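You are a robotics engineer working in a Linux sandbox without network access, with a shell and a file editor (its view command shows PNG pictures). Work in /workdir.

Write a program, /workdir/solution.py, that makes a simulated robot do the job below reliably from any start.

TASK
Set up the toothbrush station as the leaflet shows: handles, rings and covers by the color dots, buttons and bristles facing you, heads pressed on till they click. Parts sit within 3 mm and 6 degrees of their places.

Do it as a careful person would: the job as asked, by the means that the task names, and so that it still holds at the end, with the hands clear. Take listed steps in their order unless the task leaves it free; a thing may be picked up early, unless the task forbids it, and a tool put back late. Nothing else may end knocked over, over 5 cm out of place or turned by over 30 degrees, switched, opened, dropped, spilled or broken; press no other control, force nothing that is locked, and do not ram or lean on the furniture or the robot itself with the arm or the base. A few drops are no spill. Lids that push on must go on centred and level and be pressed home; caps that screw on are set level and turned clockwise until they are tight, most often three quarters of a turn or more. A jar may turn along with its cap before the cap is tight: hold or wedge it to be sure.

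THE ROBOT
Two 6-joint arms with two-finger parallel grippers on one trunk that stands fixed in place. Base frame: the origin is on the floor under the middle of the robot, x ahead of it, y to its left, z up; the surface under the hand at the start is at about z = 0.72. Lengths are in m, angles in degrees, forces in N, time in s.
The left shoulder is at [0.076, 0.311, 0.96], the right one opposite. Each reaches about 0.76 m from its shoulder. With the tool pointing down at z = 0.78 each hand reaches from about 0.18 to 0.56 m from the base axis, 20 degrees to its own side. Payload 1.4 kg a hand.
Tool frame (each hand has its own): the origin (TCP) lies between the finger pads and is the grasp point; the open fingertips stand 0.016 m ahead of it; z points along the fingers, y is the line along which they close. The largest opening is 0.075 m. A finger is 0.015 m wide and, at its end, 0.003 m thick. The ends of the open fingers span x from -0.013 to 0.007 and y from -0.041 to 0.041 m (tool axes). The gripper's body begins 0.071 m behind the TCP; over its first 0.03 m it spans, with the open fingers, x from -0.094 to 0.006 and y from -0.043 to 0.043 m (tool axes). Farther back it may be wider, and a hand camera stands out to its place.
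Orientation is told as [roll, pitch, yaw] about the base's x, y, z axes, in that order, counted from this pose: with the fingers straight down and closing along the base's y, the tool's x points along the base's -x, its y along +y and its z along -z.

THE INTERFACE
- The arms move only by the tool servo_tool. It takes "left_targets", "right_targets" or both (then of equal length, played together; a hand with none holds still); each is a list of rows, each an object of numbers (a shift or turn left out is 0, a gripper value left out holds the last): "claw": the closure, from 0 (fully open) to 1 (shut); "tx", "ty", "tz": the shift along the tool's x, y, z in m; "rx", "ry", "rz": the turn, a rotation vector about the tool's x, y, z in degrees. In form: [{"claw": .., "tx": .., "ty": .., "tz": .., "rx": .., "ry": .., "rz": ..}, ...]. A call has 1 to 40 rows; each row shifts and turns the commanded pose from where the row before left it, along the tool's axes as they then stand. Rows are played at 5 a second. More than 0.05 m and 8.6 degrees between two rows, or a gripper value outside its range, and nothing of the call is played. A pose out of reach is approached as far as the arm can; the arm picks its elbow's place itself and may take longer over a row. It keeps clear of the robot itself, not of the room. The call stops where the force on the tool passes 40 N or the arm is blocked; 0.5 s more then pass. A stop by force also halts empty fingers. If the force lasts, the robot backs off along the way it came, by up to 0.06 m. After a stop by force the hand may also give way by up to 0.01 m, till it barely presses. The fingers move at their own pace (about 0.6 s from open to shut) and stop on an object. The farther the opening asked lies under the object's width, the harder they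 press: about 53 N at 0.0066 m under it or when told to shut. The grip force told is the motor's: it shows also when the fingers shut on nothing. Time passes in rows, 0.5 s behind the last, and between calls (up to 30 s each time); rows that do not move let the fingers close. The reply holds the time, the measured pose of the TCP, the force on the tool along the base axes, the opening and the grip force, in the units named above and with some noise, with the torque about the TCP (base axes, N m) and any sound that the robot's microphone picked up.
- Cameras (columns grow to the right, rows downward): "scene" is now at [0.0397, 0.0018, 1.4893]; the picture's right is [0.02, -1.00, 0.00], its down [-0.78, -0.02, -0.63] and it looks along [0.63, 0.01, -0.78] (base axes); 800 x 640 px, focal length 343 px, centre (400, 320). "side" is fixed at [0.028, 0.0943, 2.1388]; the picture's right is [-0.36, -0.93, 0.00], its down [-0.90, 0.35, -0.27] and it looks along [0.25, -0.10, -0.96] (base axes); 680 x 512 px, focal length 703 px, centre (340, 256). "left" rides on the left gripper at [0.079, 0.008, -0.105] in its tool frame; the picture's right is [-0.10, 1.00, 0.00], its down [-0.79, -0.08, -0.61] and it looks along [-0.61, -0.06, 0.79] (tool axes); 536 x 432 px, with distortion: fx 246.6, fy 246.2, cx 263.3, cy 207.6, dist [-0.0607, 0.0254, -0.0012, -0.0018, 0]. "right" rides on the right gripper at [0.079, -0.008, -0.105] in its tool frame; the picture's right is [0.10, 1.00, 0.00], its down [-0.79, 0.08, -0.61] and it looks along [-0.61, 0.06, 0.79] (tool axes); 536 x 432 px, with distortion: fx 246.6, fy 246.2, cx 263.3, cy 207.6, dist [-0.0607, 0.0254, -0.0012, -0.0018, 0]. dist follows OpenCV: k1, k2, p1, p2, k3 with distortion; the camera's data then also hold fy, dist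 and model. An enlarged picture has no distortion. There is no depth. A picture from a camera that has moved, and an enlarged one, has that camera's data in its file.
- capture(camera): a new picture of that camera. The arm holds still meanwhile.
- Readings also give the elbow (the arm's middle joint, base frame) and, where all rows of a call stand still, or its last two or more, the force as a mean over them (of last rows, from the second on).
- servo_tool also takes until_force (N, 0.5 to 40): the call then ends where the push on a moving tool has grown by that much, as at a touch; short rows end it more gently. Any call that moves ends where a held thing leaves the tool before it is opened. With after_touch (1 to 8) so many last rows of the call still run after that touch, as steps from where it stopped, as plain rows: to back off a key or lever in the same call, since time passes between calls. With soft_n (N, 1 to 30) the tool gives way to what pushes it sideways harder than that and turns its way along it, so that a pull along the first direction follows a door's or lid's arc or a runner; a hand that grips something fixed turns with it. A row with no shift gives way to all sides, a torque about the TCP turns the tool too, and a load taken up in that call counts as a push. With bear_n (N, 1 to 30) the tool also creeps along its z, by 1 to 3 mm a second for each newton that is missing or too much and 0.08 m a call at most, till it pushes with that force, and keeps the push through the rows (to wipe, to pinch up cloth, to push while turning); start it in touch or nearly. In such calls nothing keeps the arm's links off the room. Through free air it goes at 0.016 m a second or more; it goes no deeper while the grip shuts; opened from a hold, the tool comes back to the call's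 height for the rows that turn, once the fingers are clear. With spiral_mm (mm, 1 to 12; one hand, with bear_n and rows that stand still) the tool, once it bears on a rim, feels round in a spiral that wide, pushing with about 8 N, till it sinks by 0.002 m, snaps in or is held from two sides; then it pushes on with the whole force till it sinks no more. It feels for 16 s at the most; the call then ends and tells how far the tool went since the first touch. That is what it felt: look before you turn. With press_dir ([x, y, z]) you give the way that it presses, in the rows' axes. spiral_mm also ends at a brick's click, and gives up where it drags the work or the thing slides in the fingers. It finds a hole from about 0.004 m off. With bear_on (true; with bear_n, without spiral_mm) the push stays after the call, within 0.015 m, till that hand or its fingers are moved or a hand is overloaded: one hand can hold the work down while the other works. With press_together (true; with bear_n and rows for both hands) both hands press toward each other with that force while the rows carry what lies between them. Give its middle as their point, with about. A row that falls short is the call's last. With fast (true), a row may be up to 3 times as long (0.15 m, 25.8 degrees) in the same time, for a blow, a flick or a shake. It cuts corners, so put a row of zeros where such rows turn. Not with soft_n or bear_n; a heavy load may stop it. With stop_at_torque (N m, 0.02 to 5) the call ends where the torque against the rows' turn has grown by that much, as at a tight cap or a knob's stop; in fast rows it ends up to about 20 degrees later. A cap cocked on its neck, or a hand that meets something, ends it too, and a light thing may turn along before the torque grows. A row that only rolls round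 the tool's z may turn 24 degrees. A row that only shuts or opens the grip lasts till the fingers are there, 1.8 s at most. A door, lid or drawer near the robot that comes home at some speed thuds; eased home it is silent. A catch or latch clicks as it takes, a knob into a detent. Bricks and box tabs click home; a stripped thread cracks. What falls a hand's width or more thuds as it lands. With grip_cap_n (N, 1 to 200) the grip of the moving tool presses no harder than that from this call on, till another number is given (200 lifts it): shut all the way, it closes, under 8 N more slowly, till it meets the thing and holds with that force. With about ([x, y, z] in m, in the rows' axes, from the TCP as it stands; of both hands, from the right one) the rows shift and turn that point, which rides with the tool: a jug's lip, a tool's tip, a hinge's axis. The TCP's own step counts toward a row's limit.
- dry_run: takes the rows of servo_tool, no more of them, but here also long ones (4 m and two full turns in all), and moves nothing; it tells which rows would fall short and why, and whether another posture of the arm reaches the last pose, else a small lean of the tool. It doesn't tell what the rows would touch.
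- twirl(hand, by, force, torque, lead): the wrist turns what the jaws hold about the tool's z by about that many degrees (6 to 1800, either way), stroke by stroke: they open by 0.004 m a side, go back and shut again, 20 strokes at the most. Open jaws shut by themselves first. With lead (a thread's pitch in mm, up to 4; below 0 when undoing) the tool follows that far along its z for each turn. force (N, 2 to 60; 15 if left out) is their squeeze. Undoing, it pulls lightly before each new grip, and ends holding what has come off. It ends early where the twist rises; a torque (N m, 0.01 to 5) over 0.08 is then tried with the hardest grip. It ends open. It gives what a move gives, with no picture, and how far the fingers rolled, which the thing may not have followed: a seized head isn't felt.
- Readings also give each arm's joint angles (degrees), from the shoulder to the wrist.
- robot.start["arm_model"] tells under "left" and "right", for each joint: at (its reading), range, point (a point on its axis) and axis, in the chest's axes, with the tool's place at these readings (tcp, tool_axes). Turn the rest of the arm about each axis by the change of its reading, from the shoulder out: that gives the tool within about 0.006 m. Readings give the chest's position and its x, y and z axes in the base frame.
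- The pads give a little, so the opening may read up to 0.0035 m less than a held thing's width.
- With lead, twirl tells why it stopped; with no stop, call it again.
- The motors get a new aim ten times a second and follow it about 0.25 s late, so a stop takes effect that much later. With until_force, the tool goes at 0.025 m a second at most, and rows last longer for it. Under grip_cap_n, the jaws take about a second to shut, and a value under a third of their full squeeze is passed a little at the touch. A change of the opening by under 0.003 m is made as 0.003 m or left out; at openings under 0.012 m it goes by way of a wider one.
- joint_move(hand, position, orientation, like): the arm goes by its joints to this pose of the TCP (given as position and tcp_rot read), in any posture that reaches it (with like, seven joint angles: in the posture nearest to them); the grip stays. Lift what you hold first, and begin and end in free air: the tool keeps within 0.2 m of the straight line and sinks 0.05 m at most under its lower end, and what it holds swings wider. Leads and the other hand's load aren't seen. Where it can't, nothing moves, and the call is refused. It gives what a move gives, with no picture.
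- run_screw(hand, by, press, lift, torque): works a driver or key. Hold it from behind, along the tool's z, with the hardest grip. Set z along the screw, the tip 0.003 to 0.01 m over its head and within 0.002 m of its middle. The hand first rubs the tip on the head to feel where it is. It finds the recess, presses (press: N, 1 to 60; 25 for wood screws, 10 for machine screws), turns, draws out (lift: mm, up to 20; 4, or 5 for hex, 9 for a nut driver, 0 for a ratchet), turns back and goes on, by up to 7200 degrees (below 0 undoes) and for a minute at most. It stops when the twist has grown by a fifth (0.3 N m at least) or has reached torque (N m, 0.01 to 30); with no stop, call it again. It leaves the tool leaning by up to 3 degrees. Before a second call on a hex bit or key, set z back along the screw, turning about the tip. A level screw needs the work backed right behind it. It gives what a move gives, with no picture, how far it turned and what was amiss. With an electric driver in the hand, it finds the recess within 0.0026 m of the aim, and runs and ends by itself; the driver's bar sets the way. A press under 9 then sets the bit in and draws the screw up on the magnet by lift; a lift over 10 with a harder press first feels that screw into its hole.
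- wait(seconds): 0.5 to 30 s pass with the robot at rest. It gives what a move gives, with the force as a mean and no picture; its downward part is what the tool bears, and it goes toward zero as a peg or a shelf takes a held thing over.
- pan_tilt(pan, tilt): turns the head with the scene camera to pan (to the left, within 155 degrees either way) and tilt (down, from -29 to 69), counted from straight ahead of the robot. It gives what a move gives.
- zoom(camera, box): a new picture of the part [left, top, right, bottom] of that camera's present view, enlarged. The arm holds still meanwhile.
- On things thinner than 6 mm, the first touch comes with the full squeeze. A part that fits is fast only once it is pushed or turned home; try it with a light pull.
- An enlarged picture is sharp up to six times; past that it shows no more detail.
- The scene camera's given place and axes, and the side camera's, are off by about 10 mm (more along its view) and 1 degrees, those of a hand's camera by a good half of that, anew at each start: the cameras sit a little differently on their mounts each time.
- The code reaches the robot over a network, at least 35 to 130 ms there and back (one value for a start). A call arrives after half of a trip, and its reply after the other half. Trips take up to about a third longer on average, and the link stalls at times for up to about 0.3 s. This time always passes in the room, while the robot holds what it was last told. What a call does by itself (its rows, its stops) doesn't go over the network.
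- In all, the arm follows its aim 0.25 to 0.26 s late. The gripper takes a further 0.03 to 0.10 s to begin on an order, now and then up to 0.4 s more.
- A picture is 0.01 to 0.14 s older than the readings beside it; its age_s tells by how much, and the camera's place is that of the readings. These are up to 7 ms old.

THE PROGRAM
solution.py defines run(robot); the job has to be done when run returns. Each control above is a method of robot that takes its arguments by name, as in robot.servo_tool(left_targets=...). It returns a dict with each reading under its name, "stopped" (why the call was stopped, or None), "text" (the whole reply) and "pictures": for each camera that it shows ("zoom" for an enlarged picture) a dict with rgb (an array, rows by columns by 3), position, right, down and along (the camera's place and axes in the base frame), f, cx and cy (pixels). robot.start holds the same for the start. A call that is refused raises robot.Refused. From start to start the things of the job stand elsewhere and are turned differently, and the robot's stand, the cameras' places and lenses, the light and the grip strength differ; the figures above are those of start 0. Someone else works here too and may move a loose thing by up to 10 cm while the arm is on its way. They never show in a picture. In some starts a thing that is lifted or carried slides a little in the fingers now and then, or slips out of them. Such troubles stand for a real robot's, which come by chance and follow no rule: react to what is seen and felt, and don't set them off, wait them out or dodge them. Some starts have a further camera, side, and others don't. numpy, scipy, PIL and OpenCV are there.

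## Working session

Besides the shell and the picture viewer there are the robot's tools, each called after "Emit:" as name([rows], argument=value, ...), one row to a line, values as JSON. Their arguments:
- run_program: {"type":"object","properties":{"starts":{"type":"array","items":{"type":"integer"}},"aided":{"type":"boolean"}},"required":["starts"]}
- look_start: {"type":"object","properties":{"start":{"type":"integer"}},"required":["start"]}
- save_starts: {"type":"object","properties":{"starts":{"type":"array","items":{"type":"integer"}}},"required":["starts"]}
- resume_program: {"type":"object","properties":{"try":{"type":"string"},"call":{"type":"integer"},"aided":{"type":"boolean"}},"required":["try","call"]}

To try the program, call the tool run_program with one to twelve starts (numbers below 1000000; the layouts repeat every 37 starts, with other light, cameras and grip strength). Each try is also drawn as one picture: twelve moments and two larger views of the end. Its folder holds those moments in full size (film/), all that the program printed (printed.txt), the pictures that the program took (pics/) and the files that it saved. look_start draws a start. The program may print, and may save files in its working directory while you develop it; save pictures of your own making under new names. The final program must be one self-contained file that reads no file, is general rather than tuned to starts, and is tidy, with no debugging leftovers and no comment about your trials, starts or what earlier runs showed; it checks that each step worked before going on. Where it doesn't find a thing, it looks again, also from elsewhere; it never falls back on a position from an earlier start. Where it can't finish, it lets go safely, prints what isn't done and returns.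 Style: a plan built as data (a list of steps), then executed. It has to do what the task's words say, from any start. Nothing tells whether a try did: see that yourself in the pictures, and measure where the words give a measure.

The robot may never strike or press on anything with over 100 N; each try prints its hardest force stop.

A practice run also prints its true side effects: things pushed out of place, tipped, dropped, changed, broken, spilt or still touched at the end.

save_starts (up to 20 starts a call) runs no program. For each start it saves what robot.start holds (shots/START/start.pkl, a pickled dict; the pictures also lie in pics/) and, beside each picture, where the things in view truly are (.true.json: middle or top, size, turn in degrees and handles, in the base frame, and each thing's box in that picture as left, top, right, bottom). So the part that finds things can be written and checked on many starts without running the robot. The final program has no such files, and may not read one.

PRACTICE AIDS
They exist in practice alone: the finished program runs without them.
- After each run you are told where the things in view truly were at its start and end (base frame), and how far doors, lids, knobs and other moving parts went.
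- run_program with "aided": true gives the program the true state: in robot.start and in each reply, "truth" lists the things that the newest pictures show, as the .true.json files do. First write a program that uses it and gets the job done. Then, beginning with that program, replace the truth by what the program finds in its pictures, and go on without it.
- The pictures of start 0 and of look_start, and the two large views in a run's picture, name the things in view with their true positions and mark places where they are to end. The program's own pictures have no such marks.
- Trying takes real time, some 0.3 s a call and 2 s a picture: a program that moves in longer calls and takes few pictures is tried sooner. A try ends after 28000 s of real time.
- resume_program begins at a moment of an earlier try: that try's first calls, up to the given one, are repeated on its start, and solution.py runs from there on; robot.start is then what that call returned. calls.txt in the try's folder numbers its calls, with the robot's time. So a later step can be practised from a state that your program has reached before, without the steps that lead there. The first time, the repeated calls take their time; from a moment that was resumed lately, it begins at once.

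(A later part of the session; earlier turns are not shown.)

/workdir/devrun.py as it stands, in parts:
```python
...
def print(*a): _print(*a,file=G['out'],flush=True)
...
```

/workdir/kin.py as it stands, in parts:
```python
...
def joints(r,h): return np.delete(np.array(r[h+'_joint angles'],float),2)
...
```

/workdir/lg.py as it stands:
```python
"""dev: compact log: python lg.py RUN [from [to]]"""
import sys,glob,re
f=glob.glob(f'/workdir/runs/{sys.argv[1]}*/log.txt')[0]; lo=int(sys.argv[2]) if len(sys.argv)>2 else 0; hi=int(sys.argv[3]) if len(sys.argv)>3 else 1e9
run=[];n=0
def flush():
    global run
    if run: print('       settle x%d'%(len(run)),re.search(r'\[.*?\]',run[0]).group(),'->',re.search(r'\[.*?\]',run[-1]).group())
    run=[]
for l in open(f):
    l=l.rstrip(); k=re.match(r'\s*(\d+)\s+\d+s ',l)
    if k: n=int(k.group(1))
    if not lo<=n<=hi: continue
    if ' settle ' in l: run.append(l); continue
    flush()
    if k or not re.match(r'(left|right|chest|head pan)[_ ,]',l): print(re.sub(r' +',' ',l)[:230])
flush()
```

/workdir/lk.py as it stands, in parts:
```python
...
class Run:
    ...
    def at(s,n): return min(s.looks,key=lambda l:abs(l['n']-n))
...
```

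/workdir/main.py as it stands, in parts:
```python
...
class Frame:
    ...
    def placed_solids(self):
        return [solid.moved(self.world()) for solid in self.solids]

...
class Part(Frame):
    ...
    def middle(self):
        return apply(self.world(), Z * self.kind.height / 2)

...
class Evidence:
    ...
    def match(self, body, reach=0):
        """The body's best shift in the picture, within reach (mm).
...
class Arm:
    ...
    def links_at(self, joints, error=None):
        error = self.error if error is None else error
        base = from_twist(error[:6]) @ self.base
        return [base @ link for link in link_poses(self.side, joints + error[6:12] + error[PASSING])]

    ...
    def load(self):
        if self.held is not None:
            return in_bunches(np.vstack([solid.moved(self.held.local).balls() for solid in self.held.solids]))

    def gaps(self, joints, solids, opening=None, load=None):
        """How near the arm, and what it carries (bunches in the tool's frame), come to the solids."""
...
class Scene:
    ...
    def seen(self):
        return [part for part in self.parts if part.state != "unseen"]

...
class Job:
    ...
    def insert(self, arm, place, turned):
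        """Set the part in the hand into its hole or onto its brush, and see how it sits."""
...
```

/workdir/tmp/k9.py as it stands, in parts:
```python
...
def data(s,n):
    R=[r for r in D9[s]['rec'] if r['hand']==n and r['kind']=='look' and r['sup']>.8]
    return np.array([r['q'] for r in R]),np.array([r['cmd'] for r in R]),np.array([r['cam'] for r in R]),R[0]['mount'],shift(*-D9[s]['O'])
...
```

```bash
cd /workdir && cat > tmp/keys.py <<'E'
import pickle,glob,sys,re
for pre in sys.argv[1:]:
  for d in sorted(glob.glob(f'/workdir/runs/{pre}*')):
    try: C=pickle.load(open(d+'/calls.pkl','rb'))
    except OSError: continue
    for n,name,kw,r in C:
        for k,v in r.items():
            if not re.match(r"(left|right)(_| joints allow)|\d\.\d\d times|stopped|time_s|head pan|chest|heard|taken",k): print(d[-11:],n,name,k,v,r.get('left_joint angles'),r.get('right_joint angles'))
E
python tmp/keys.py 015 016 017 018 | cut -c1-260
```

```text
/015_start0 92 servo_tool text time_s: 129.0
left_position: [0.2561, 0.4715, 1.0225]
left_tcp_rot: [-0.1, 1.1, 9.4]
left_contact_force: [1.0, 0.7, 1.0]
left_torque: [-0.01, 0.01, 0.05]
left_grip_width: 0.0369
left_finger_force: 0.0
left_joint angles: [-36.4, 7.4, 0.0, 87.2, 86.4, 90.4, -27.0]
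left_elbow: [0.104, 0.3318, 1.222]
right_position: [0.2607, -0.4721, 1.0245]
right_tcp_rot: [-2.5, -2.1, -12.8]
right_contact_force: [-0.4, -1.3, 0.0]
right_torque: [0.03, 0.0, 0.0]
right_grip_width: 0.0603
right_finger_force: 0.0
right_joint angles: [-36.0, 5.0, 0.0, 88.9, 83.1, 91.5, -23.2]
right_elbow: [0.0951, -0.3248, 1.223]
left joints allow a turn about the tool's z of: [90.0, -150.0]
chest position: [0.0, -0.0, 0.96]
chest axes: [[1.0, 0.0, 0.0], [0.0, 1.0, 0.0], [0.0, 0.0, 1.0]]
head pan, tilt: [0.0, 62.1] [-36.4, 7.4, 0.0, 87.2, 86.4, 90.4, -27.0] [-36.0, 5.0, 0.0, 88.9, 83.1, 91.5, -23.2]
/015_start0 93 servo_tool text time_s: 130.0
left_position: [0.2562, 0.4715, 1.0225]
left_tcp_rot: [-0.1, 1.1, 9.4]
left_contact_force: [0.7, -0.2, -0.4]
left_mean force: [0.91, 0.48, 0.37]
left_torque: [0.04, 0.01, 0.01]
left_grip_width: 0.0369
left_finger_force: 0.0
left_joint angles: [-36.5, 7.4, 0.0, 87.2, 86.4, 90.4, -27.0]
left_elbow: [0.104, 0.3318, 1.222]
right_position: [0.2607, -0.4721, 1.0245]
right_tcp_rot: [-2.5, -2.1, -12.8]
right_contact_force: [-0.4, -0.3, -0.2]
right_mean force: [-0.04, -0.21, -0.16]
right_torque: [0.01, 0.02, -0.01]
right_grip_width: 0.0375
right_finger_force: 0.1
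right_joint angles: [-36.0, 5.0, 0.0, 88.9, 83.1, 91.5, -23.2]
right_elbow: [0.0951, -0.3248, 1.223]
right joints allow a turn about the tool's z of: [150.0, -90.0]
chest position: [0.0, -0.0, 0.96]
chest axes: [[1.0, 0.0, 0.0], [0.0, 1.0, 0.0], [0.0, 0.0, 1.0]]
head pan, tilt: [0.0, 62.1] [-36.5, 7.4, 0.0, 87.2, 86.4, 90.4, -27.0] [-36.0, 5.0, 0.0, 88.9, 83.1, 91.5, -23.2]
/015_start0 94 servo_tool text time_s: 134.4
left_position: [0.2561, 0.4716, 1.0225]
left_tcp_rot: [-0.1, 1.1, 9.4]
left_contact_force: [0.9, 0.5, -0.2]
left_torque: [0.0, 0.03, 0.05]
left_grip_width: 0.0369
left_finger_force: 0.2
left_joint angles: [-36.5, 7.4, 0.0, 87.2, 86.4, 90.4, -27.0]
left_elbow: [0.104, 0.3318, 1.222]
right_position: [0.5673, -0.2474, 0.7874]
right_tcp_rot: [1.3, -23.2, -3.7]
right_contact_force: [2.9, 1.0, -0.5]
right_torque: [0.0, 0.06, -0.01]
right_grip_width: 0.0375
right_finger_force: 0.0
right_joint angles: [6.0, 50.8, 0.0, 76.5, 29.6, 92.6, 9.0]
right_elbow: [0.2829, -0.2761, 1.1272]
right joints allow a turn about the tool's z of: [110.0, -130.0]
chest position: [0.0, -0.0, 0.96]
chest axes: [[1.0, 0.0, 0.0], [0.0, 1.0, 0.0], [0.0, 0.0, 1.0]]
head pan, tilt: [0.0, 62.1] [-36.5, 7.4, 0.0, 87.2, 86.4, 90.4, -27.0] [6.0, 50.8, 0.0, 76.5, 29.6, 92.6, 9.0]
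/015_start0 95 zoom text 5.96 times; it has an f, cx and cy of its own None None
/015_start0 96 servo_tool text time_s: 135.7
left_position: [0.2561, 0.4715, 1.0225]
left_tcp_rot: [-0.1, 1.1, 9.4]
left_contact_force: [0.9, 0.1, -0.3]
left_torque: [0.03, 0.01, 0.01]
left_grip_width: 0.0369
left_finger_force: 0.1
left_joint angles: [-36.5, 7.4, 0.0, 87.2, 86.4, 90.4, -27.0]
left_elbow: [0.104, 0.3318, 1.222]
right_position: [0.5667, -0.248, 0.7868]
right_tcp_rot: [1.1, -23.1, -3.8]
right_contact_force: [-0.8, -0.4, 0.9]
right_torque: [-0.01, -0.04, 0.04]
right_grip_width: 0.0375
right_finger_force: 0.1
right_joint angles: [6.0, 50.8, 0.0, 76.7, 29.6, 92.8, 9.0]
right_elbow: [0.283, -0.2771, 1.1271]
right joints allow a turn about the tool's z of: [110.0, -130.0]
chest position: [0.0, -0.0, 0.96]
chest axes: [[1.0, 0.0, 0.0], [0.0, 1.0, 0.0], [0.0, 0.0, 1.0]]
head pan, tilt: [0.0, 62.1] [-36.5, 7.4, 0.0, 87.2, 86.4, 90.4, -27.0] [6.0, 50.8, 0.0, 76.7, 29.6, 92.8, 9.0]
/015_start0 97 servo_tool text time_s: 136.8
left_position: [0.256, 0.4716, 1.0225]
left_tcp_rot: [-0.1, 1.1, 9.4]
left_contact_force: [1.4, 1.0, 0.4]
left_torque: [0.01, -0.01, 0.05]
left_grip_width: 0.0369
left_finger_force: 0.1
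left_joint angles: [-36.5, 7.4, 0.0, 87.2, 86.4, 90.4, -27.0]
left_elbow: [0.1029, 0.332, 1.222]
right_position: [0.5662, -0.2479, 0.7864]
right_tcp_rot: [1.0, -23.0, -3.7]
right_contact_force: [1.8, 0.3, 0.0]
right_torque: [0.0, 0.06, 0.0]
right_grip_width: 0.0375
right_finger_force: 0.1
right_joint angles: [6.0, 50.8, 0.0, 76.7, 29.6, 92.8, 9.0]
right_elbow: [0.283, -0.276, 1.127]
right joints allow a turn about the tool's z of: [110.0, -130.0]
chest position: [0.0, -0.0, 0.96]
chest axes: [[1.0, 0.0, 0.0], [0.0, 1.0, 0.0], [0.0, 0.0, 1.0]]
head pan, tilt: [0.0, 62.1] [-36.5, 7.4, 0.0, 87.2, 86.4, 90.4, -27.0] [6.0, 50.8, 0.0, 76.7, 29.6, 92.8, 9.0]
/015_start0 98 servo_tool text time_s: 139.5
left_position: [0.256, 0.4716, 1.0225]
left_tcp_rot: [-0.1, 1.1, 9.4]
left_contact_force: [0.9, 0.3, 0.2]
left_torque: [0.03, 0.0, 0.03]
left_grip_width: 0.0369
left_finger_force: 0.1
left_joint angles: [-36.5, 7.4, 0.0, 87.2, 86.4, 90.4, -27.0]
left_elbow: [0.1029, 0.332, 1.222]
right_position: [0.5771, -0.2481, 0.7584]
right_tcp_rot: [1.0, -23.1, -3.8]
right_contact_force: [-1.8, 0.0, 0.3]
right_torque: [0.01, -0.03, 0.01]
right_grip_width: 0.0375
right_finger_force: 0.0
right_joint angles: [5.9, 56.2, 0.0, 73.5, 27.4, 92.8, 8.9]
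right_elbow: [0.298, -0.2748, 1.107]
right joints allow a turn about the tool's z of: [110.0, -130.0]
chest position: [0.0, -0.0, 0.96]
chest axes: [[1.0, 0.0, 0.0], [0.0, 1.0, 0.0], [0.0, 0.0, 1.0]]
head pan, tilt: [0.0, 62.1] [-36.5, 7.4, 0.0, 87.2, 86.4, 90.4, -27.0] [5.9, 56.2, 0.0, 73.5, 27.4, 92.8, 8.9]
/015_start0 99 zoom text 5.97 times; it has an f, cx and cy of its own None None
/015_start0 100 servo_tool text time_s: 140.8
left_position: [0.256, 0.4716, 1.0226]
left_tcp_rot: [-0.1, 1.1, 9.4]
left_contact_force: [0.9, 1.1, 0.5]
left_torque: [0.02, 0.02, 0.05]
left_grip_width: 0.0369
left_finger_force: 0.1
left_joint angles: [-36.5, 7.4, 0.0, 87.2, 86.4, 90.4, -27.0]
left_elbow: [0.1029, 0.332, 1.222]
right_position: [0.5755, -0.2493, 0.7554]
right_tcp_rot: [0.5, -23.0, -3.5]
right_contact_force: [-2.2, 0.3, 0.0]
right_torque: [0.06, -0.01, -0.01]
right_grip_width: 0.0375
right_finger_force: 0.0
right_joint angles: [5.9, 56.2, 0.0, 74.2, 26.8, 93.2, 8.7]
right_elbow: [0.298, -0.2748, 1.107]
right joints allow a turn about the tool's z of: [110.0, -130.0]
chest position: [0.0, -0.0, 0.96]
chest axes: [[1.0, 0.0, 0.0], [0.0, 1.0, 0.0], [0.0, 0.0, 1.0]]
head pan, tilt: [0.0, 62.1] [-36.5, 7.4, 0.0, 87.2, 86.4, 90.4, -27.0] [5.9, 56.2, 0.0, 74.2, 26.8, 93.2, 8.7]
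/015_start0 101 servo_tool text time_s: 142.0
left_position: [0.256, 0.4716, 1.0226]
left_tcp_rot: [-0.1, 1.1, 9.4]
left_contact_force: [1.4, 0.2, 0.2]
left_torque: [0.02, 0.0, -0.01]
left_grip_width: 0.0369
left_finger_force: 0.1
left_joint angles: [-36.5, 7.4, 0.0, 87.2, 86.4, 90.4, -27.0]
left_elbow: [0.1029, 0.332, 1.222]
right_position: [0.5787, -0.2491, 0.7591]
right_tcp_rot: [0.5, -23.4, -3.3]
right_contact_force: [-1.0, 0.2, 0.9]
right_torque: [0.01, -0.01, 0.0]
right_grip_width: 0.0375
right_finger_force: 0.0
right_joint angles: [5.9, 56.2, 0.0, 73.4, 27.2, 93.1, 8.5]
right_elbow: [0.298, -0.2748, 1.107]
right joints allow a turn about the tool's z of: [110.0, -130.0]
chest position: [0.0, -0.0, 0.96]
chest axes: [[1.0, 0.0, 0.0], [0.0, 1.0, 0.0], [0.0, 0.0, 1.0]]
head pan, tilt: [0.0, 62.1] [-36.5, 7.4, 0.0, 87.2, 86.4, 90.4, -27.0] [5.9, 56.2, 0.0, 73.4, 27.2, 93.1, 8.5]
/015_start0 102 servo_tool text time_s: 143.1
left_position: [0.256, 0.4716, 1.0226]
left_tcp_rot: [-0.1, 1.1, 9.4]
left_contact_force: [1.2, 0.2, 0.7]
left_torque: [-0.01, 0.03, 0.0]
left_grip_width: 0.0369
left_finger_force: 0.1
left_joint angles: [-36.5, 7.4, 0.0, 87.2, 86.4, 90.4, -27.0]
left_elbow: [0.1029, 0.332, 1.222]
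right_position: [0.5766, -0.2491, 0.757]
right_tcp_rot: [0.5, -23.1, -3.3]
right_contact_force: [-2.3, -0.2, 0.1]
right_torque: [-0.04, 0.0, -0.02]
right_grip_width: 0.0375
right_finger_force: 0.0
right_joint angles: [5.9, 56.2, 0.0, 73.8, 27.1, 93.1, 8.5]
right_elbow: [0.298, -0.2748, 1.107]
right joints allow a turn about the tool's z of: [110.0, -130.0]
chest position: [0.0, -0.0, 0.96]
chest axes: [[1.0, 0.0, 0.0], [0.0, 1.0, 0.0], [0.0, 0.0, 1.0]]
head pan, tilt: [0.0, 62.1] [-36.5, 7.4, 0.0, 87.2, 86.4, 90.4, -27.0] [5.9, 56.2, 0.0, 73.8, 27.1, 93.1, 8.5]
/015_start0 103 servo_tool text time_s: 144.3
left_position: [0.2559, 0.4716, 1.0226]
left_tcp_rot: [-0.1, 1.1, 9.4]
left_contact_force: [1.2, -0.2, 0.2]
left_torque: [0.02, 0.0, 0.0]
left_grip_width: 0.0369
left_finger_force: 0.1
left_joint angles: [-36.5, 7.4, 0.0, 87.2, 86.4, 90.4, -27.0]
left_elbow: [0.1029, 0.332, 1.222]
right_position: [0.5766, -0.2495, 0.757]
right_tcp_rot: [0.3, -23.2, -3.3]
right_contact_force: [-2.7, 0.1, 0.3]
right_torque: [0.05, -0.01, 0.0]
right_grip_width: 0.0375
right_finger_force: 0.1
right_joint angles: [5.9, 56.2, 0.0, 73.8, 27.1, 93.3, 8.5]
right_elbow: [0.298, -0.2748, 1.107]
right joints allow a turn about the tool's z of: [110.0, -130.0]
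chest position: [0.0, -0.0, 0.96]
chest axes: [[1.0, 0.0, 0.0], [0.0, 1.0, 0.0], [0.0, 0.0, 1.0]]
head pan, tilt: [0.0, 62.1] [-36.5, 7.4, 0.0, 87.2, 86.4, 90.4, -27.0] [5.9, 56.2, 0.0, 73.8, 27.1, 93.3, 8.5]
/015_start0 104 servo_tool text time_s: 145.5
left_position: [0.2559, 0.4716, 1.0226]
left_tcp_rot: [-0.1, 1.1, 9.4]
left_contact_force: [1.2, 0.3, 1.2]
left_torque: [0.01, 0.0, 0.0]
left_grip_width: 0.0369
left_finger_force: 0.2
left_joint angles: [-36.5, 7.4, 0.0, 87.2, 86.4, 90.4, -27.0]
left_elbow: [0.1029, 0.332, 1.222]
right_position: [0.5767, -0.2496, 0.7571]
right_tcp_rot: [0.4, -23.2, -3.4]
right_contact_force: [-0.9, 0.3, 0.5]
right_torque: [0.01, -0.03, 0.0]
right_grip_width: 0.0375
right_finger_force: 0.0
right_joint angles: [5.9, 56.2, 0.0, 73.8, 27.1, 93.3, 8.6]
right_elbow: [0.298, -0.2748, 1.107]
right joints allow a turn about the tool's z of: [110.0, -130.0]
chest position: [0.0, -0.0, 0.96]
chest axes: [[1.0, 0.0, 0.0], [0.0, 1.0, 0.0], [0.0, 0.0, 1.0]]
head pan, tilt: [0.0, 62.1] [-36.5, 7.4, 0.0, 87.2, 86.4, 90.4, -27.0] [5.9, 56.2, 0.0, 73.8, 27.1, 93.3, 8.6]
/015_start0 105 servo_tool text time_s: 146.8
left_position: [0.2559, 0.4716, 1.0226]
left_tcp_rot: [-0.1, 1.1, 9.4]
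left_contact_force: [0.3, -0.2, -0.1]
left_torque: [-0.01, 0.02, 0.0]
left_grip_width: 0.0369
left_finger_force: 0.1
left_joint angles: [-36.5, 7.4, 0.0, 87.2, 86.4, 90.4, -27.1]
left_elbow: [0.1029, 0.332, 1.222]
right_position: [0.5768, -0.2492, 0.7571]
right_tcp_rot: [0.5, -23.2, -3.7]
right_contact_force: [-0.1, -0.6, -0.6]
right_torque: [0.02, -0.01, 0.0]
right_grip_width: 0.0375
right_finger_force: 0.0
right_joint angles: [5.9, 56.2, 0.0, 73.8, 27.1, 93.3, 8.8]
right_elbow: [0.298, -0.2748, 1.107]
right joints allow a turn about the tool's z of: [110.0, -130.0]
chest position: [0.0, -0.0, 0.96]
chest axes: [[1.0, 0.0, 0.0], [0.0, 1.0, 0.0], [0.0, 0.0, 1.0]]
head pan, tilt: [0.0, 62.1] [-36.5, 7.4, 0.0, 87.2, 86.4, 90.4, -27.1] [5.9, 56.2, 0.0, 73.8, 27.1, 93.3, 8.8]
/015_start0 106 servo_tool text time_s: 148.0
left_position: [0.2559, 0.4716, 1.0226]
left_tcp_rot: [-0.1, 1.1, 9.4]
left_contact_force: [0.8, 0.9, 0.5]
left_torque: [-0.01, 0.04, 0.01]
left_grip_width: 0.0369
left_finger_force: 0.0
left_joint angles: [-36.5, 7.4, 0.0, 87.2, 86.4, 90.4, -27.1]
left_elbow: [0.1029, 0.332, 1.222]
right_position: [0.5768, -0.2492, 0.7571]
right_tcp_rot: [0.5, -23.2, -3.6]
right_contact_force: [-1.4, -0.5, 0.4]
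right_torque: [-0.04, -0.03, -0.03]
right_grip_width: 0.0375
right_finger_force: 0.1
right_joint angles: [5.9, 56.2, 0.0, 73.8, 27.1, 93.3, 8.8]
right_elbow: [0.298, -0.2748, 1.107]
right joints allow a turn about the tool's z of: [110.0, -130.0]
chest position: [0.0, -0.0, 0.96]
chest axes: [[1.0, 0.0, 0.0], [0.0, 1.0, 0.0], [0.0, 0.0, 1.0]]
head pan, tilt: [0.0, 62.1] [-36.5, 7.4, 0.0, 87.2, 86.4, 90.4, -27.1] [5.9, 56.2, 0.0, 73.8, 27.1, 93.3, 8.8]
/015_start0 107 servo_tool text time_s: 149.1
left_position: [0.2559, 0.4716, 1.0226]
left_tcp_rot: [-0.1, 1.1, 9.5]
left_contact_force: [0.8, 0.6, -0.4]
left_torque: [0.02, 0.02, 0.0]
left_grip_width: 0.0369
left_finger_force: 0.2
left_joint angles: [-36.5, 7.4, 0.0, 87.2, 86.4, 90.4, -27.1]
left_elbow: [0.1029, 0.332, 1.222]
right_position: [0.5766, -0.2494, 0.757]
right_tcp_rot: [0.4, -23.1, -3.4]
right_contact_force: [-0.2, -0.2, 0.3]
right_torque: [-0.03, -0.02, -0.02]
right_grip_width: 0.0375
right_finger_force: 0.0
right_joint angles: [5.9, 56.2, 0.0, 73.8, 27.1, 93.3, 8.6]
right_elbow: [0.298, -0.2748, 1.107]
right joints allow a turn about the tool's z of: [110.0, -130.0]
chest position: [0.0, -0.0, 0.96]
chest axes: [[1.0, 0.0, 0.0], [0.0, 1.0, 0.0], [0.0, 0.0, 1.0]]
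head pan, tilt: [0.0, 62.1] [-36.5, 7.4, 0.0, 87.2, 86.4, 90.4, -27.1] [5.9, 56.2, 0.0, 73.8, 27.1, 93.3, 8.6]
/015_start0 108 servo_tool text time_s: 151.1
left_position: [0.2559, 0.4716, 1.0226]
left_tcp_rot: [-0.1, 1.1, 9.5]
left_contact_force: [0.8, 0.7, 0.1]
left_mean force: [0.84, 0.33, 0.14]
left_torque: [0.04, 0.02, 0.0]
left_grip_width: 0.0369
left_finger_force: 0.1
left_joint angles: [-36.5, 7.4, 0.0, 87.2, 86.4, 90.4, -27.1]
left_elbow: [0.1029, 0.332, 1.222]
right_position: [0.5766, -0.2495, 0.757]
right_tcp_rot: [0.4, -23.1, -3.4]
right_contact_force: [-0.5, 0.4, 0.7]
right_mean force: [-0.03, 0.01, 0.19]
right_torque: [-0.02, 0.04, 0.01]
right_grip_width: 0.0189
right_finger_force: 12.3
right_joint angles: [5.9, 56.2, 0.0, 73.8, 27.1, 93.3, 8.6]
right_elbow: [0.298, -0.2748, 1.107]
right joints allow a turn about the tool's z of: [110.0, -130.0]
chest position: [0.0, -0.0, 0.96]
chest axes: [[1.0, 0.0, 0.0], [0.0, 1.0, 0.0], [0.0, 0.0, 1.0]]
head pan, tilt: [0.0, 62.1] [-36.5, 7.4, 0.0, 87.2, 86.4, 90.4, -27.1] [5.9, 56.2, 0.0, 73.8, 27.1, 93.3, 8.6]
/015_start0 109 servo_tool text time_s: 152.1
left_position: [0.2558, 0.4716, 1.0226]
left_tcp_rot: [-0.1, 1.1, 9.5]
left_contact_force: [1.3, 0.3, 0.5]
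left_torque: [0.0, 0.04, 0.01]
left_grip_width: 0.0369
left_finger_force: 0.1
left_joint angles: [-36.5, 7.4, 0.0, 87.2, 86.4, 90.4, -27.1]
left_elbow: [0.1029, 0.332, 1.222]
right_position: [0.5768, -0.2496, 0.7572]
right_tcp_rot: [0.4, -23.2, -3.4]
right_contact_force: [0.9, -0.4, -0.8]
right_torque: [-0.02, 0.01, -0.03]
right_grip_width: 0.0189
right_finger_force: 12.7
right_joint angles: [5.9, 56.2, 0.0, 73.8, 27.1, 93.3, 8.6]
right_elbow: [0.298, -0.2748, 1.107]
right joints allow a turn about the tool's z of: [110.0, -130.0]
chest position: [0.0, -0.0, 0.96]
chest axes: [[1.0, 0.0, 0.0], [0.0, 1.0, 0.0], [0.0, 0.0, 1.0]]
head pan, tilt: [0.0, 62.1] [-36.5, 7.4, 0.0, 87.2, 86.4, 90.4, -27.1] [5.9, 56.2, 0.0, 73.8, 27.1, 93.3, 8.6]
/015_start0 110 servo_tool text time_s: 154.0
left_position: [0.2558, 0.4716, 1.0226]
left_tcp_rot: [-0.1, 1.1, 9.5]
left_contact_force: [1.0, -0.3, 0.2]
left_torque: [0.0, -0.01, 0.01]
left_grip_width: 0.0369
left_finger_force: 0.1
left_joint angles: [-36.5, 7.4, 0.0, 87.2, 86.4, 90.4, -27.1]
left_elbow: [0.1029, 0.332, 1.222]
< truncated lines 352-6588 >
right_torque: [-0.01, -0.02, -0.01]
right_grip_width: 0.033
right_finger_force: 0.1
right_joint angles: [-35.7, 4.8, 0.0, 89.4, 82.3, 91.8, -23.1]
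right_elbow: [0.094, -0.3239, 1.223]
left joints allow a turn about the tool's z of: [60.0, -180.0]
chest position: [0.0, -0.0, 0.96]
chest axes: [[1.0, 0.0, 0.0], [0.0, 1.0, 0.0], [0.0, 0.0, 1.0]]
head pan, tilt: [0.0, 62.1] [29.2, 24.0, 0.0, 115.3, 22.3, 64.0, -53.5] [-35.7, 4.8, 0.0, 89.4, 82.3, 91.8, -23.1]
/016_start0 455 servo_tool text time_s: 568.1
left_position: [0.3736, 0.0777, 0.8192]
left_tcp_rot: [0.2, -31.4, -87.0]
left_contact_force: [0.1, 0.1, -0.5]
left_torque: [0.04, 0.0, 0.0]
left_grip_width: 0.0213
left_finger_force: 9.2
left_joint angles: [29.2, 24.0, 0.0, 115.3, 22.5, 64.0, -53.5]
left_elbow: [0.1711, 0.2381, 1.2009]
right_position: [0.2622, -0.4731, 1.0234]
right_tcp_rot: [-3.1, -2.5, -12.6]
right_contact_force: [0.1, -0.3, -0.4]
right_torque: [-0.04, -0.05, 0.01]
right_grip_width: 0.033
right_finger_force: 0.1
right_joint angles: [-35.7, 4.8, 0.0, 89.4, 82.3, 91.8, -23.1]
right_elbow: [0.094, -0.3239, 1.223]
left joints allow a turn about the tool's z of: [60.0, -180.0]
chest position: [0.0, -0.0, 0.96]
chest axes: [[1.0, 0.0, 0.0], [0.0, 1.0, 0.0], [0.0, 0.0, 1.0]]
head pan, tilt: [0.0, 62.1] [29.2, 24.0, 0.0, 115.3, 22.5, 64.0, -53.5] [-35.7, 4.8, 0.0, 89.4, 82.3, 91.8, -23.1]
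/016_start0 456 servo_tool text time_s: 569.3
left_position: [0.3734, 0.0776, 0.8194]
left_tcp_rot: [0.0, -31.4, -86.5]
left_contact_force: [-0.4, 1.2, -0.2]
left_torque: [0.01, -0.01, -0.02]
left_grip_width: 0.0213
left_finger_force: 10.2
left_joint angles: [29.2, 24.0, 0.0, 115.3, 22.5, 64.0, -53.1]
left_elbow: [0.1711, 0.2381, 1.2009]
right_position: [0.2622, -0.4731, 1.0235]
right_tcp_rot: [-3.1, -2.5, -12.6]
right_contact_force: [0.3, 1.1, -0.2]
right_torque: [-0.03, -0.01, 0.03]
right_grip_width: 0.033
right_finger_force: 0.0
right_joint angles: [-35.7, 4.8, 0.0, 89.4, 82.3, 91.8, -23.1]
right_elbow: [0.094, -0.3239, 1.223]
left joints allow a turn about the tool's z of: [60.0, -180.0]
chest position: [0.0, -0.0, 0.96]
chest axes: [[1.0, 0.0, 0.0], [0.0, 1.0, 0.0], [0.0, 0.0, 1.0]]
head pan, tilt: [0.0, 62.1] [29.2, 24.0, 0.0, 115.3, 22.5, 64.0, -53.1] [-35.7, 4.8, 0.0, 89.4, 82.3, 91.8, -23.1]
/016_start0 457 zoom text 3.12 times; it has an f, cx and cy of its own None None
/016_start0 458 zoom text 6.00 times; it has an f, cx and cy of its own None None
/016_start0 459 servo_tool text time_s: 571.3
left_position: [0.3711, 0.0792, 0.8123]
left_tcp_rot: [-1.2, -30.8, -85.9]
left_contact_force: [-2.1, 0.2, -0.8]
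left_torque: [0.04, -0.06, 0.01]
left_grip_width: 0.0213
left_finger_force: 9.8
left_joint angles: [29.2, 25.1, 0.0, 115.3, 22.5, 64.0, -53.1]
left_elbow: [0.1749, 0.2358, 1.1991]
right_position: [0.2622, -0.4731, 1.0235]
right_tcp_rot: [-3.1, -2.5, -12.6]
right_contact_force: [-0.4, 0.5, -0.9]
right_torque: [0.01, 0.01, 0.01]
right_grip_width: 0.033
right_finger_force: 0.2
right_joint angles: [-35.7, 4.8, 0.0, 89.4, 82.3, 91.8, -23.1]
right_elbow: [0.094, -0.3239, 1.223]
left joints allow a turn about the tool's z of: [60.0, -180.0]
chest position: [0.0, -0.0, 0.96]
chest axes: [[1.0, 0.0, 0.0], [0.0, 1.0, 0.0], [0.0, 0.0, 1.0]]
head pan, tilt: [0.0, 62.1] [29.2, 25.1, 0.0, 115.3, 22.5, 64.0, -53.1] [-35.7, 4.8, 0.0, 89.4, 82.3, 91.8, -23.1]
/016_start0 460 servo_tool text time_s: 572.9
left_position: [0.371, 0.0788, 0.8118]
left_tcp_rot: [-1.1, -30.8, -86.0]
left_contact_force: [-0.2, -1.0, 1.3]
left_torque: [0.01, 0.02, -0.02]
left_grip_width: 0.0213
left_finger_force: 9.3
left_joint angles: [29.2, 25.2, 0.0, 115.3, 22.4, 64.0, -53.1]
left_elbow: [0.1759, 0.235, 1.1992]
right_position: [0.2622, -0.4731, 1.0235]
right_tcp_rot: [-3.1, -2.5, -12.6]
right_contact_force: [0.0, -0.1, -0.4]
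right_torque: [-0.04, 0.02, 0.03]
right_grip_width: 0.033
right_finger_force: 0.1
right_joint angles: [-35.7, 4.8, 0.0, 89.4, 82.3, 91.8, -23.1]
right_elbow: [0.094, -0.3239, 1.223]
left joints allow a turn about the tool's z of: [60.0, -180.0]
chest position: [0.0, -0.0, 0.96]
chest axes: [[1.0, 0.0, 0.0], [0.0, 1.0, 0.0], [0.0, 0.0, 1.0]]
head pan, tilt: [0.0, 62.1] [29.2, 25.2, 0.0, 115.3, 22.4, 64.0, -53.1] [-35.7, 4.8, 0.0, 89.4, 82.3, 91.8, -23.1]
/016_start0 461 servo_tool text time_s: 574.5
left_position: [0.3711, 0.0786, 0.8075]
left_tcp_rot: [-1.4, -30.5, -85.8]
left_contact_force: [1.2, 0.2, 0.1]
left_torque: [-0.01, 0.01, 0.01]
left_grip_width: 0.0213
left_finger_force: 9.7
left_joint angles: [29.3, 25.9, 0.0, 115.3, 22.0, 64.1, -53.1]
left_elbow: [0.1781, 0.2341, 1.1969]
right_position: [0.262, -0.4731, 1.0237]
right_tcp_rot: [-3.1, -2.5, -12.6]
right_contact_force: [-0.2, 0.2, -0.8]
right_torque: [0.01, -0.02, -0.01]
right_grip_width: 0.033
right_finger_force: 0.0
right_joint angles: [-35.7, 4.8, 0.0, 89.4, 82.3, 91.8, -23.1]
right_elbow: [0.094, -0.3239, 1.223]
left joints allow a turn about the tool's z of: [60.0, -180.0]
chest position: [0.0, -0.0, 0.96]
chest axes: [[1.0, 0.0, 0.0], [0.0, 1.0, 0.0], [0.0, 0.0, 1.0]]
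head pan, tilt: [0.0, 62.1] [29.3, 25.9, 0.0, 115.3, 22.0, 64.1, -53.1] [-35.7, 4.8, 0.0, 89.4, 82.3, 91.8, -23.1]
/016_start0 462 zoom text 2.79 times; it has an f, cx and cy of its own None None
/016_start0 463 zoom text 6.00 times; it has an f, cx and cy of its own None None
/016_start0 464 servo_tool text time_s: 577.3
left_position: [0.3705, 0.0786, 0.7909]
left_tcp_rot: [-1.0, -30.7, -86.1]
left_contact_force: [-2.2, 1.7, -1.3]
left_torque: [-0.07, -0.04, 0.02]
left_grip_width: 0.0213
left_finger_force: 9.2
left_joint angles: [29.3, 28.0, 0.0, 116.9, 17.9, 64.1, -53.0]
left_elbow: [0.1859, 0.229, 1.193]
right_position: [0.262, -0.4731, 1.0237]
right_tcp_rot: [-3.1, -2.5, -12.6]
right_contact_force: [-0.6, 0.5, -1.0]
right_torque: [-0.01, -0.03, -0.01]
right_grip_width: 0.033
right_finger_force: 0.0
right_joint angles: [-35.7, 4.8, 0.0, 89.3, 82.3, 91.8, -23.1]
right_elbow: [0.094, -0.3239, 1.223]
left joints allow a turn about the tool's z of: [60.0, -180.0]
chest position: [0.0, -0.0, 0.96]
chest axes: [[1.0, 0.0, 0.0], [0.0, 1.0, 0.0], [0.0, 0.0, 1.0]]
head pan, tilt: [0.0, 62.1] [29.3, 28.0, 0.0, 116.9, 17.9, 64.1, -53.0] [-35.7, 4.8, 0.0, 89.3, 82.3, 91.8, -23.1]
/016_start0 465 servo_tool text time_s: 578.3
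left_position: [0.3706, 0.0787, 0.7911]
left_tcp_rot: [-1.0, -30.8, -86.1]
left_contact_force: [0.9, 0.3, -0.7]
left_torque: [0.03, 0.05, -0.03]
left_grip_width: 0.0213
left_finger_force: 9.6
left_joint angles: [29.3, 28.0, 0.0, 116.9, 17.9, 64.1, -53.0]
left_elbow: [0.1849, 0.23, 1.193]
right_position: [0.262, -0.4731, 1.0237]
right_tcp_rot: [-3.1, -2.6, -12.6]
right_contact_force: [-0.3, 0.5, -0.4]
right_torque: [0.0, -0.04, 0.01]
right_grip_width: 0.033
right_finger_force: 0.1
right_joint angles: [-35.7, 4.8, 0.0, 89.3, 82.3, 91.8, -23.1]
right_elbow: [0.094, -0.3239, 1.223]
left joints allow a turn about the tool's z of: [60.0, -180.0]
chest position: [0.0, -0.0, 0.96]
chest axes: [[1.0, 0.0, 0.0], [0.0, 1.0, 0.0], [0.0, 0.0, 1.0]]
head pan, tilt: [0.0, 62.1] [29.3, 28.0, 0.0, 116.9, 17.9, 64.1, -53.0] [-35.7, 4.8, 0.0, 89.3, 82.3, 91.8, -23.1]
/016_start0 466 servo_tool text time_s: 579.2
left_position: [0.3706, 0.0787, 0.7911]
left_tcp_rot: [-1.0, -30.8, -86.1]
left_contact_force: [1.3, -0.1, 0.2]
left_mean force: [0.99, -0.4, -0.2]
left_torque: [-0.02, 0.01, -0.02]
left_grip_width: 0.0354
left_finger_force: 0.0
left_joint angles: [29.3, 28.0, 0.0, 116.9, 17.9, 64.1, -53.0]
left_elbow: [0.1849, 0.23, 1.193]
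right_position: [0.262, -0.4731, 1.0237]
right_tcp_rot: [-3.1, -2.6, -12.6]
right_contact_force: [-0.2, 0.7, -0.8]
right_mean force: [-0.19, 0.02, -0.59]
right_torque: [0.0, -0.03, -0.01]
right_grip_width: 0.033
right_finger_force: 0.1
right_joint angles: [-35.7, 4.8, 0.0, 89.3, 82.3, 91.8, -23.1]
right_elbow: [0.094, -0.3239, 1.223]
left joints allow a turn about the tool's z of: [60.0, -180.0]
chest position: [0.0, -0.0, 0.96]
chest axes: [[1.0, 0.0, 0.0], [0.0, 1.0, 0.0], [0.0, 0.0, 1.0]]
head pan, tilt: [0.0, 62.1] [29.3, 28.0, 0.0, 116.9, 17.9, 64.1, -53.0] [-35.7, 4.8, 0.0, 89.3, 82.3, 91.8, -23.1]
/016_start0 467 servo_tool text time_s: 580.2
left_position: [0.3706, 0.0789, 0.791]
left_tcp_rot: [-1.0, -30.8, -86.1]
left_contact_force: [2.6, 0.0, -0.1]
left_torque: [0.09, 0.09, 0.0]
left_grip_width: 0.0354
left_finger_force: 0.0
left_joint angles: [29.3, 28.0, 0.0, 117.0, 17.9, 64.1, -53.1]
left_elbow: [0.1849, 0.23, 1.193]
right_position: [0.262, -0.4731, 1.0238]
right_tcp_rot: [-3.1, -2.6, -12.6]
right_contact_force: [-0.7, 0.8, 0.3]
right_torque: [-0.05, -0.04, 0.03]
right_grip_width: 0.033
right_finger_force: 0.0
right_joint angles: [-35.7, 4.8, 0.0, 89.3, 82.3, 91.8, -23.1]
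right_elbow: [0.094, -0.3239, 1.223]
left joints allow a turn about the tool's z of: [60.0, -180.0]
chest position: [0.0, -0.0, 0.96]
chest axes: [[1.0, 0.0, 0.0], [0.0, 1.0, 0.0], [0.0, 0.0, 1.0]]
head pan, tilt: [0.0, 62.1] [29.3, 28.0, 0.0, 117.0, 17.9, 64.1, -53.1] [-35.7, 4.8, 0.0, 89.3, 82.3, 91.8, -23.1]
/016_start0 468 servo_tool text time_s: 585.2
left_position: [0.3667, 0.1219, 0.8615]
left_tcp_rot: [-1.2, -30.9, -86.0]
left_contact_force: [1.4, -0.4, -0.2]
left_torque: [0.03, 0.03, -0.01]
left_grip_width: 0.0354
left_finger_force: 0.1
left_joint angles: [23.0, 15.7, 0.0, 115.3, 35.0, 62.2, -59.9]
left_elbow: [0.144, 0.264, 1.214]
right_position: [0.2621, -0.4732, 1.0238]
right_tcp_rot: [-3.1, -2.6, -12.6]
right_contact_force: [0.3, 0.4, -1.1]
right_torque: [0.0, -0.03, -0.01]
right_grip_width: 0.033
right_finger_force: 0.1
right_joint angles: [-35.7, 4.8, 0.0, 89.3, 82.3, 91.8, -23.1]
right_elbow: [0.094, -0.3239, 1.223]
left joints allow a turn about the tool's z of: [50.0, -190.0]
chest position: [0.0, -0.0, 0.96]
chest axes: [[1.0, 0.0, 0.0], [0.0, 1.0, 0.0], [0.0, 0.0, 1.0]]
head pan, tilt: [0.0, 62.1] [23.0, 15.7, 0.0, 115.3, 35.0, 62.2, -59.9] [-35.7, 4.8, 0.0, 89.3, 82.3, 91.8, -23.1]
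/016_start0 469 zoom text 2.81 times; it has an f, cx and cy of its own None None
/016_start0 470 zoom text 6.00 times; it has an f, cx and cy of its own None None
/018_start5 1303 servo_tool the left forearm leant on something, up to 15 N  [35.0, 18.8, 0.0, 127.1, 32.9, 79.2, 30.4] [-45.4, -1.8, 0.0, 99.8, 71.4, 82.8, -30.0]
/018_start5 1308 servo_tool the left forearm leant on something, up to 11 N  [34.9, 18.8, 0.0, 127.1, 33.1, 79.2, 30.3] [-45.4, -1.8, 0.0, 99.8, 71.4, 82.8, -30.0]
/018_start5 1309 servo_tool the left forearm leant on something, up to 10 N  [43.0, 21.3, 0.0, 128.5, 40.0, 87.1, 39.1] [-45.4, -1.8, 0.0, 99.8, 71.4, 82.8, -30.0]
/018_start5 1378 servo_tool the left forearm leant on something, up to 19 N  [35.6, 20.0, 0.0, 124.2, 39.7, 82.8, 34.2] [-45.8, -1.8, 0.0, 99.5, 71.8, 82.4, -30.2]
/018_start5 1381 servo_tool the left forearm leant on something, up to 14 N  [36.6, 19.3, 0.0, 124.2, 40.5, 82.7, 34.2] [-45.8, -1.8, 0.0, 99.5, 71.8, 82.4, -30.2]
```

```bash
cd /workdir && cat > tmp/miss.py <<'E'
import sys,pickle,glob,numpy as np
np.set_printoptions(suppress=True,linewidth=200,precision=1)
A=[]
for pre in sys.argv[1:]:
 for d in sorted(glob.glob(f'/workdir/runs/{pre}*')):
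    try: D=pickle.load(open(d+'/data.pkl','rb'))
    except: continue
    for arm in ('left','right'):
        M=[(x[0],x[8]-x[5],x[5]) for x in D if x[1]=='follow' and x[2]==arm and x[9]]
        print(d[-11:],arm,''.join(str(min(9,int(abs(m).max()*2))) for n,m,q in M))
        if 'start5' not in d: A+=[m for n,m,q in M]
A=np.array(A); print(A.mean(0).round(2).tolist(),A.std(0).round(2).tolist(),np.percentile(abs(A),99,axis=0).round(2).tolist())
E
python tmp/miss.py 017 018
```

```text
/017_start0 left 010011011000001001010020010000110
/017_start0 right 110010000110010021000131112000002000000
/017_start1 left 10000
/017_start1 right 0011
/017_start5 left 10100000010101001201011012011310111100101001001000110000000010002331
/017_start5 right 1010000011110011010000120011110110002001100010100000001000102011121121
/017_start7 left 11101200110001100010021000110100110010111100021101
/017_start7 right 000101001110111001220111102000010011100010101000200110101000011000
/018_start1 left 0000102111101311001110100121101211000110111011
/018_start1 right 00110131111112122011111010011111100101213012
018_start10 left 00110
018_start10 right 0
/018_start2 left 000110101100020100000121011131110111121
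/018_start2 right 000001100122121111010011121111301
/018_start3 left 00000110001000000010100010010111001
/018_start3 right 000101100100110210100000001021100
/018_start4 left 110010010000011200001010010012010111121
/018_start4 right 0001110000110012113001001101011111222212
/018_start5 left 00100010001000000100001010031001112277321526343634633364626296637465361286
/018_start5 right 00101011000101000201202010020010012121011
/018_start6 left 0001000000010100100100000001121
/018_start6 right 0001001010101111010000020011211002121
/018_start7 left 000110001111101100000110120111001
/018_start7 right 000111000100110100000011111101001100000
[-0.02, 0.01, 0.04, -0.09, -0.01, -0.02] [0.2, 0.33, 0.47, 0.4, 0.28, 0.3] [0.65, 0.86, 1.35, 1.12, 0.92, 1.01]
```

```bash
cd /workdir && python lg.py 018_start5 1296 1310 | cut -c1-170; cat > tmp/g.py <<'E'
import sys; sys.path.insert(0,'/workdir')
from lk import *
R=Run('018_start5'); l=R.at(1305); job,S,views=R.load(l); a=S.arms[0]
print(l['n'],a.joints)
for i,L in enumerate(a.links_at(a.joints)): print(i,L[:3,3].round())
for p in S.seen():
    g=a.gaps(a.joints[None],p.placed_solids())[0]
    if g<40: print(p,g.round(1),p.middle().round())
E
python tmp/g.py; ls runs/018_start5/raw | awk '$1>"1295" && $1<"1312"' | tr '\n' ' '
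```

```text
1297 1799s SURVEY tube at [-118. 104. -28.] tilt 84
1297 1799s GRASP tube NONE cpu 188
1297 1799s travel left 28 23.8
1299 1809s SURVEY tube at [-122. 107. -28.] tilt 87
1299 1809s TROUBLE there is no way to take the tube as it seems to lie
1301 1809s GRASP tube left cost 49.8 pitch 70 side -0 z 13 open 55 cpu 190
1302 1812s travel left 28 18.7
1305 1819s look tube 0.87/262 | tool [-0.9 0.9 0.3 -0.1 -0.1 -0.9] tube [-1.7 -1.5 -1.2 0.7 -0.3 8.3]
1305 1819s TROUBLE there is no room to take the tube this way
1307 1819s GRASP tube left cost 59.8 pitch 75 side -0 z 12 open 55 cpu 192
1308 1821s travel left 28 12.0
1305 [ 34.91  18.81 127.14  32.84  79.15  30.31]
0 [-283.  274.  194.]
1 [-267.  262.  194.]
2 [-198.  210.  443.]
3 [-43. 104. 275.]
4 [-45. 106. 201.]
5 [-45. 106. 201.]
6 [-113.   88.   44.]
the blue handle 23.8 [30. 94. 52.]
the green handle 33.0 [30. 31. 52.]
the tube 39.3 [-122.  107.  -28.]
the blue cover 17.3 [ 29.  95. 160.]
the green head 37.1 [ 30.  31. 140.]
the blue head 23.8 [ 30.  94. 140.]
the blue ring 25.8 [ 30.  94. 103.]
the green ring 35.9 [ 30.  31. 103.]
1296.jpg 1297.jpg 1299.jpg 1300.jpg 1301.jpg 1304.jpg 1305.jpg 1306.jpg 1307.jpg 1310.jpg 1311.jpg 
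```

```bash
cd /workdir && python - <<'E'
import cv2,numpy as np,sys
sys.path.insert(0,'.')
from lk import *
R=Run('018_start5'); l=R.at(1305); job,S,views=R.load(l); a=S.arms[0]
im=cv2.imread('runs/018_start5/raw/1304.jpg'); print(im.shape)
ims=[cv2.imread(f'runs/018_start5/raw/{n}.jpg') for n in (1304,1310)]
cv2.imwrite('tmp/a.png',np.hstack([cv2.resize(i,(640,512)) for i in ims]))
E
```

```text
(640, 800, 3)
```

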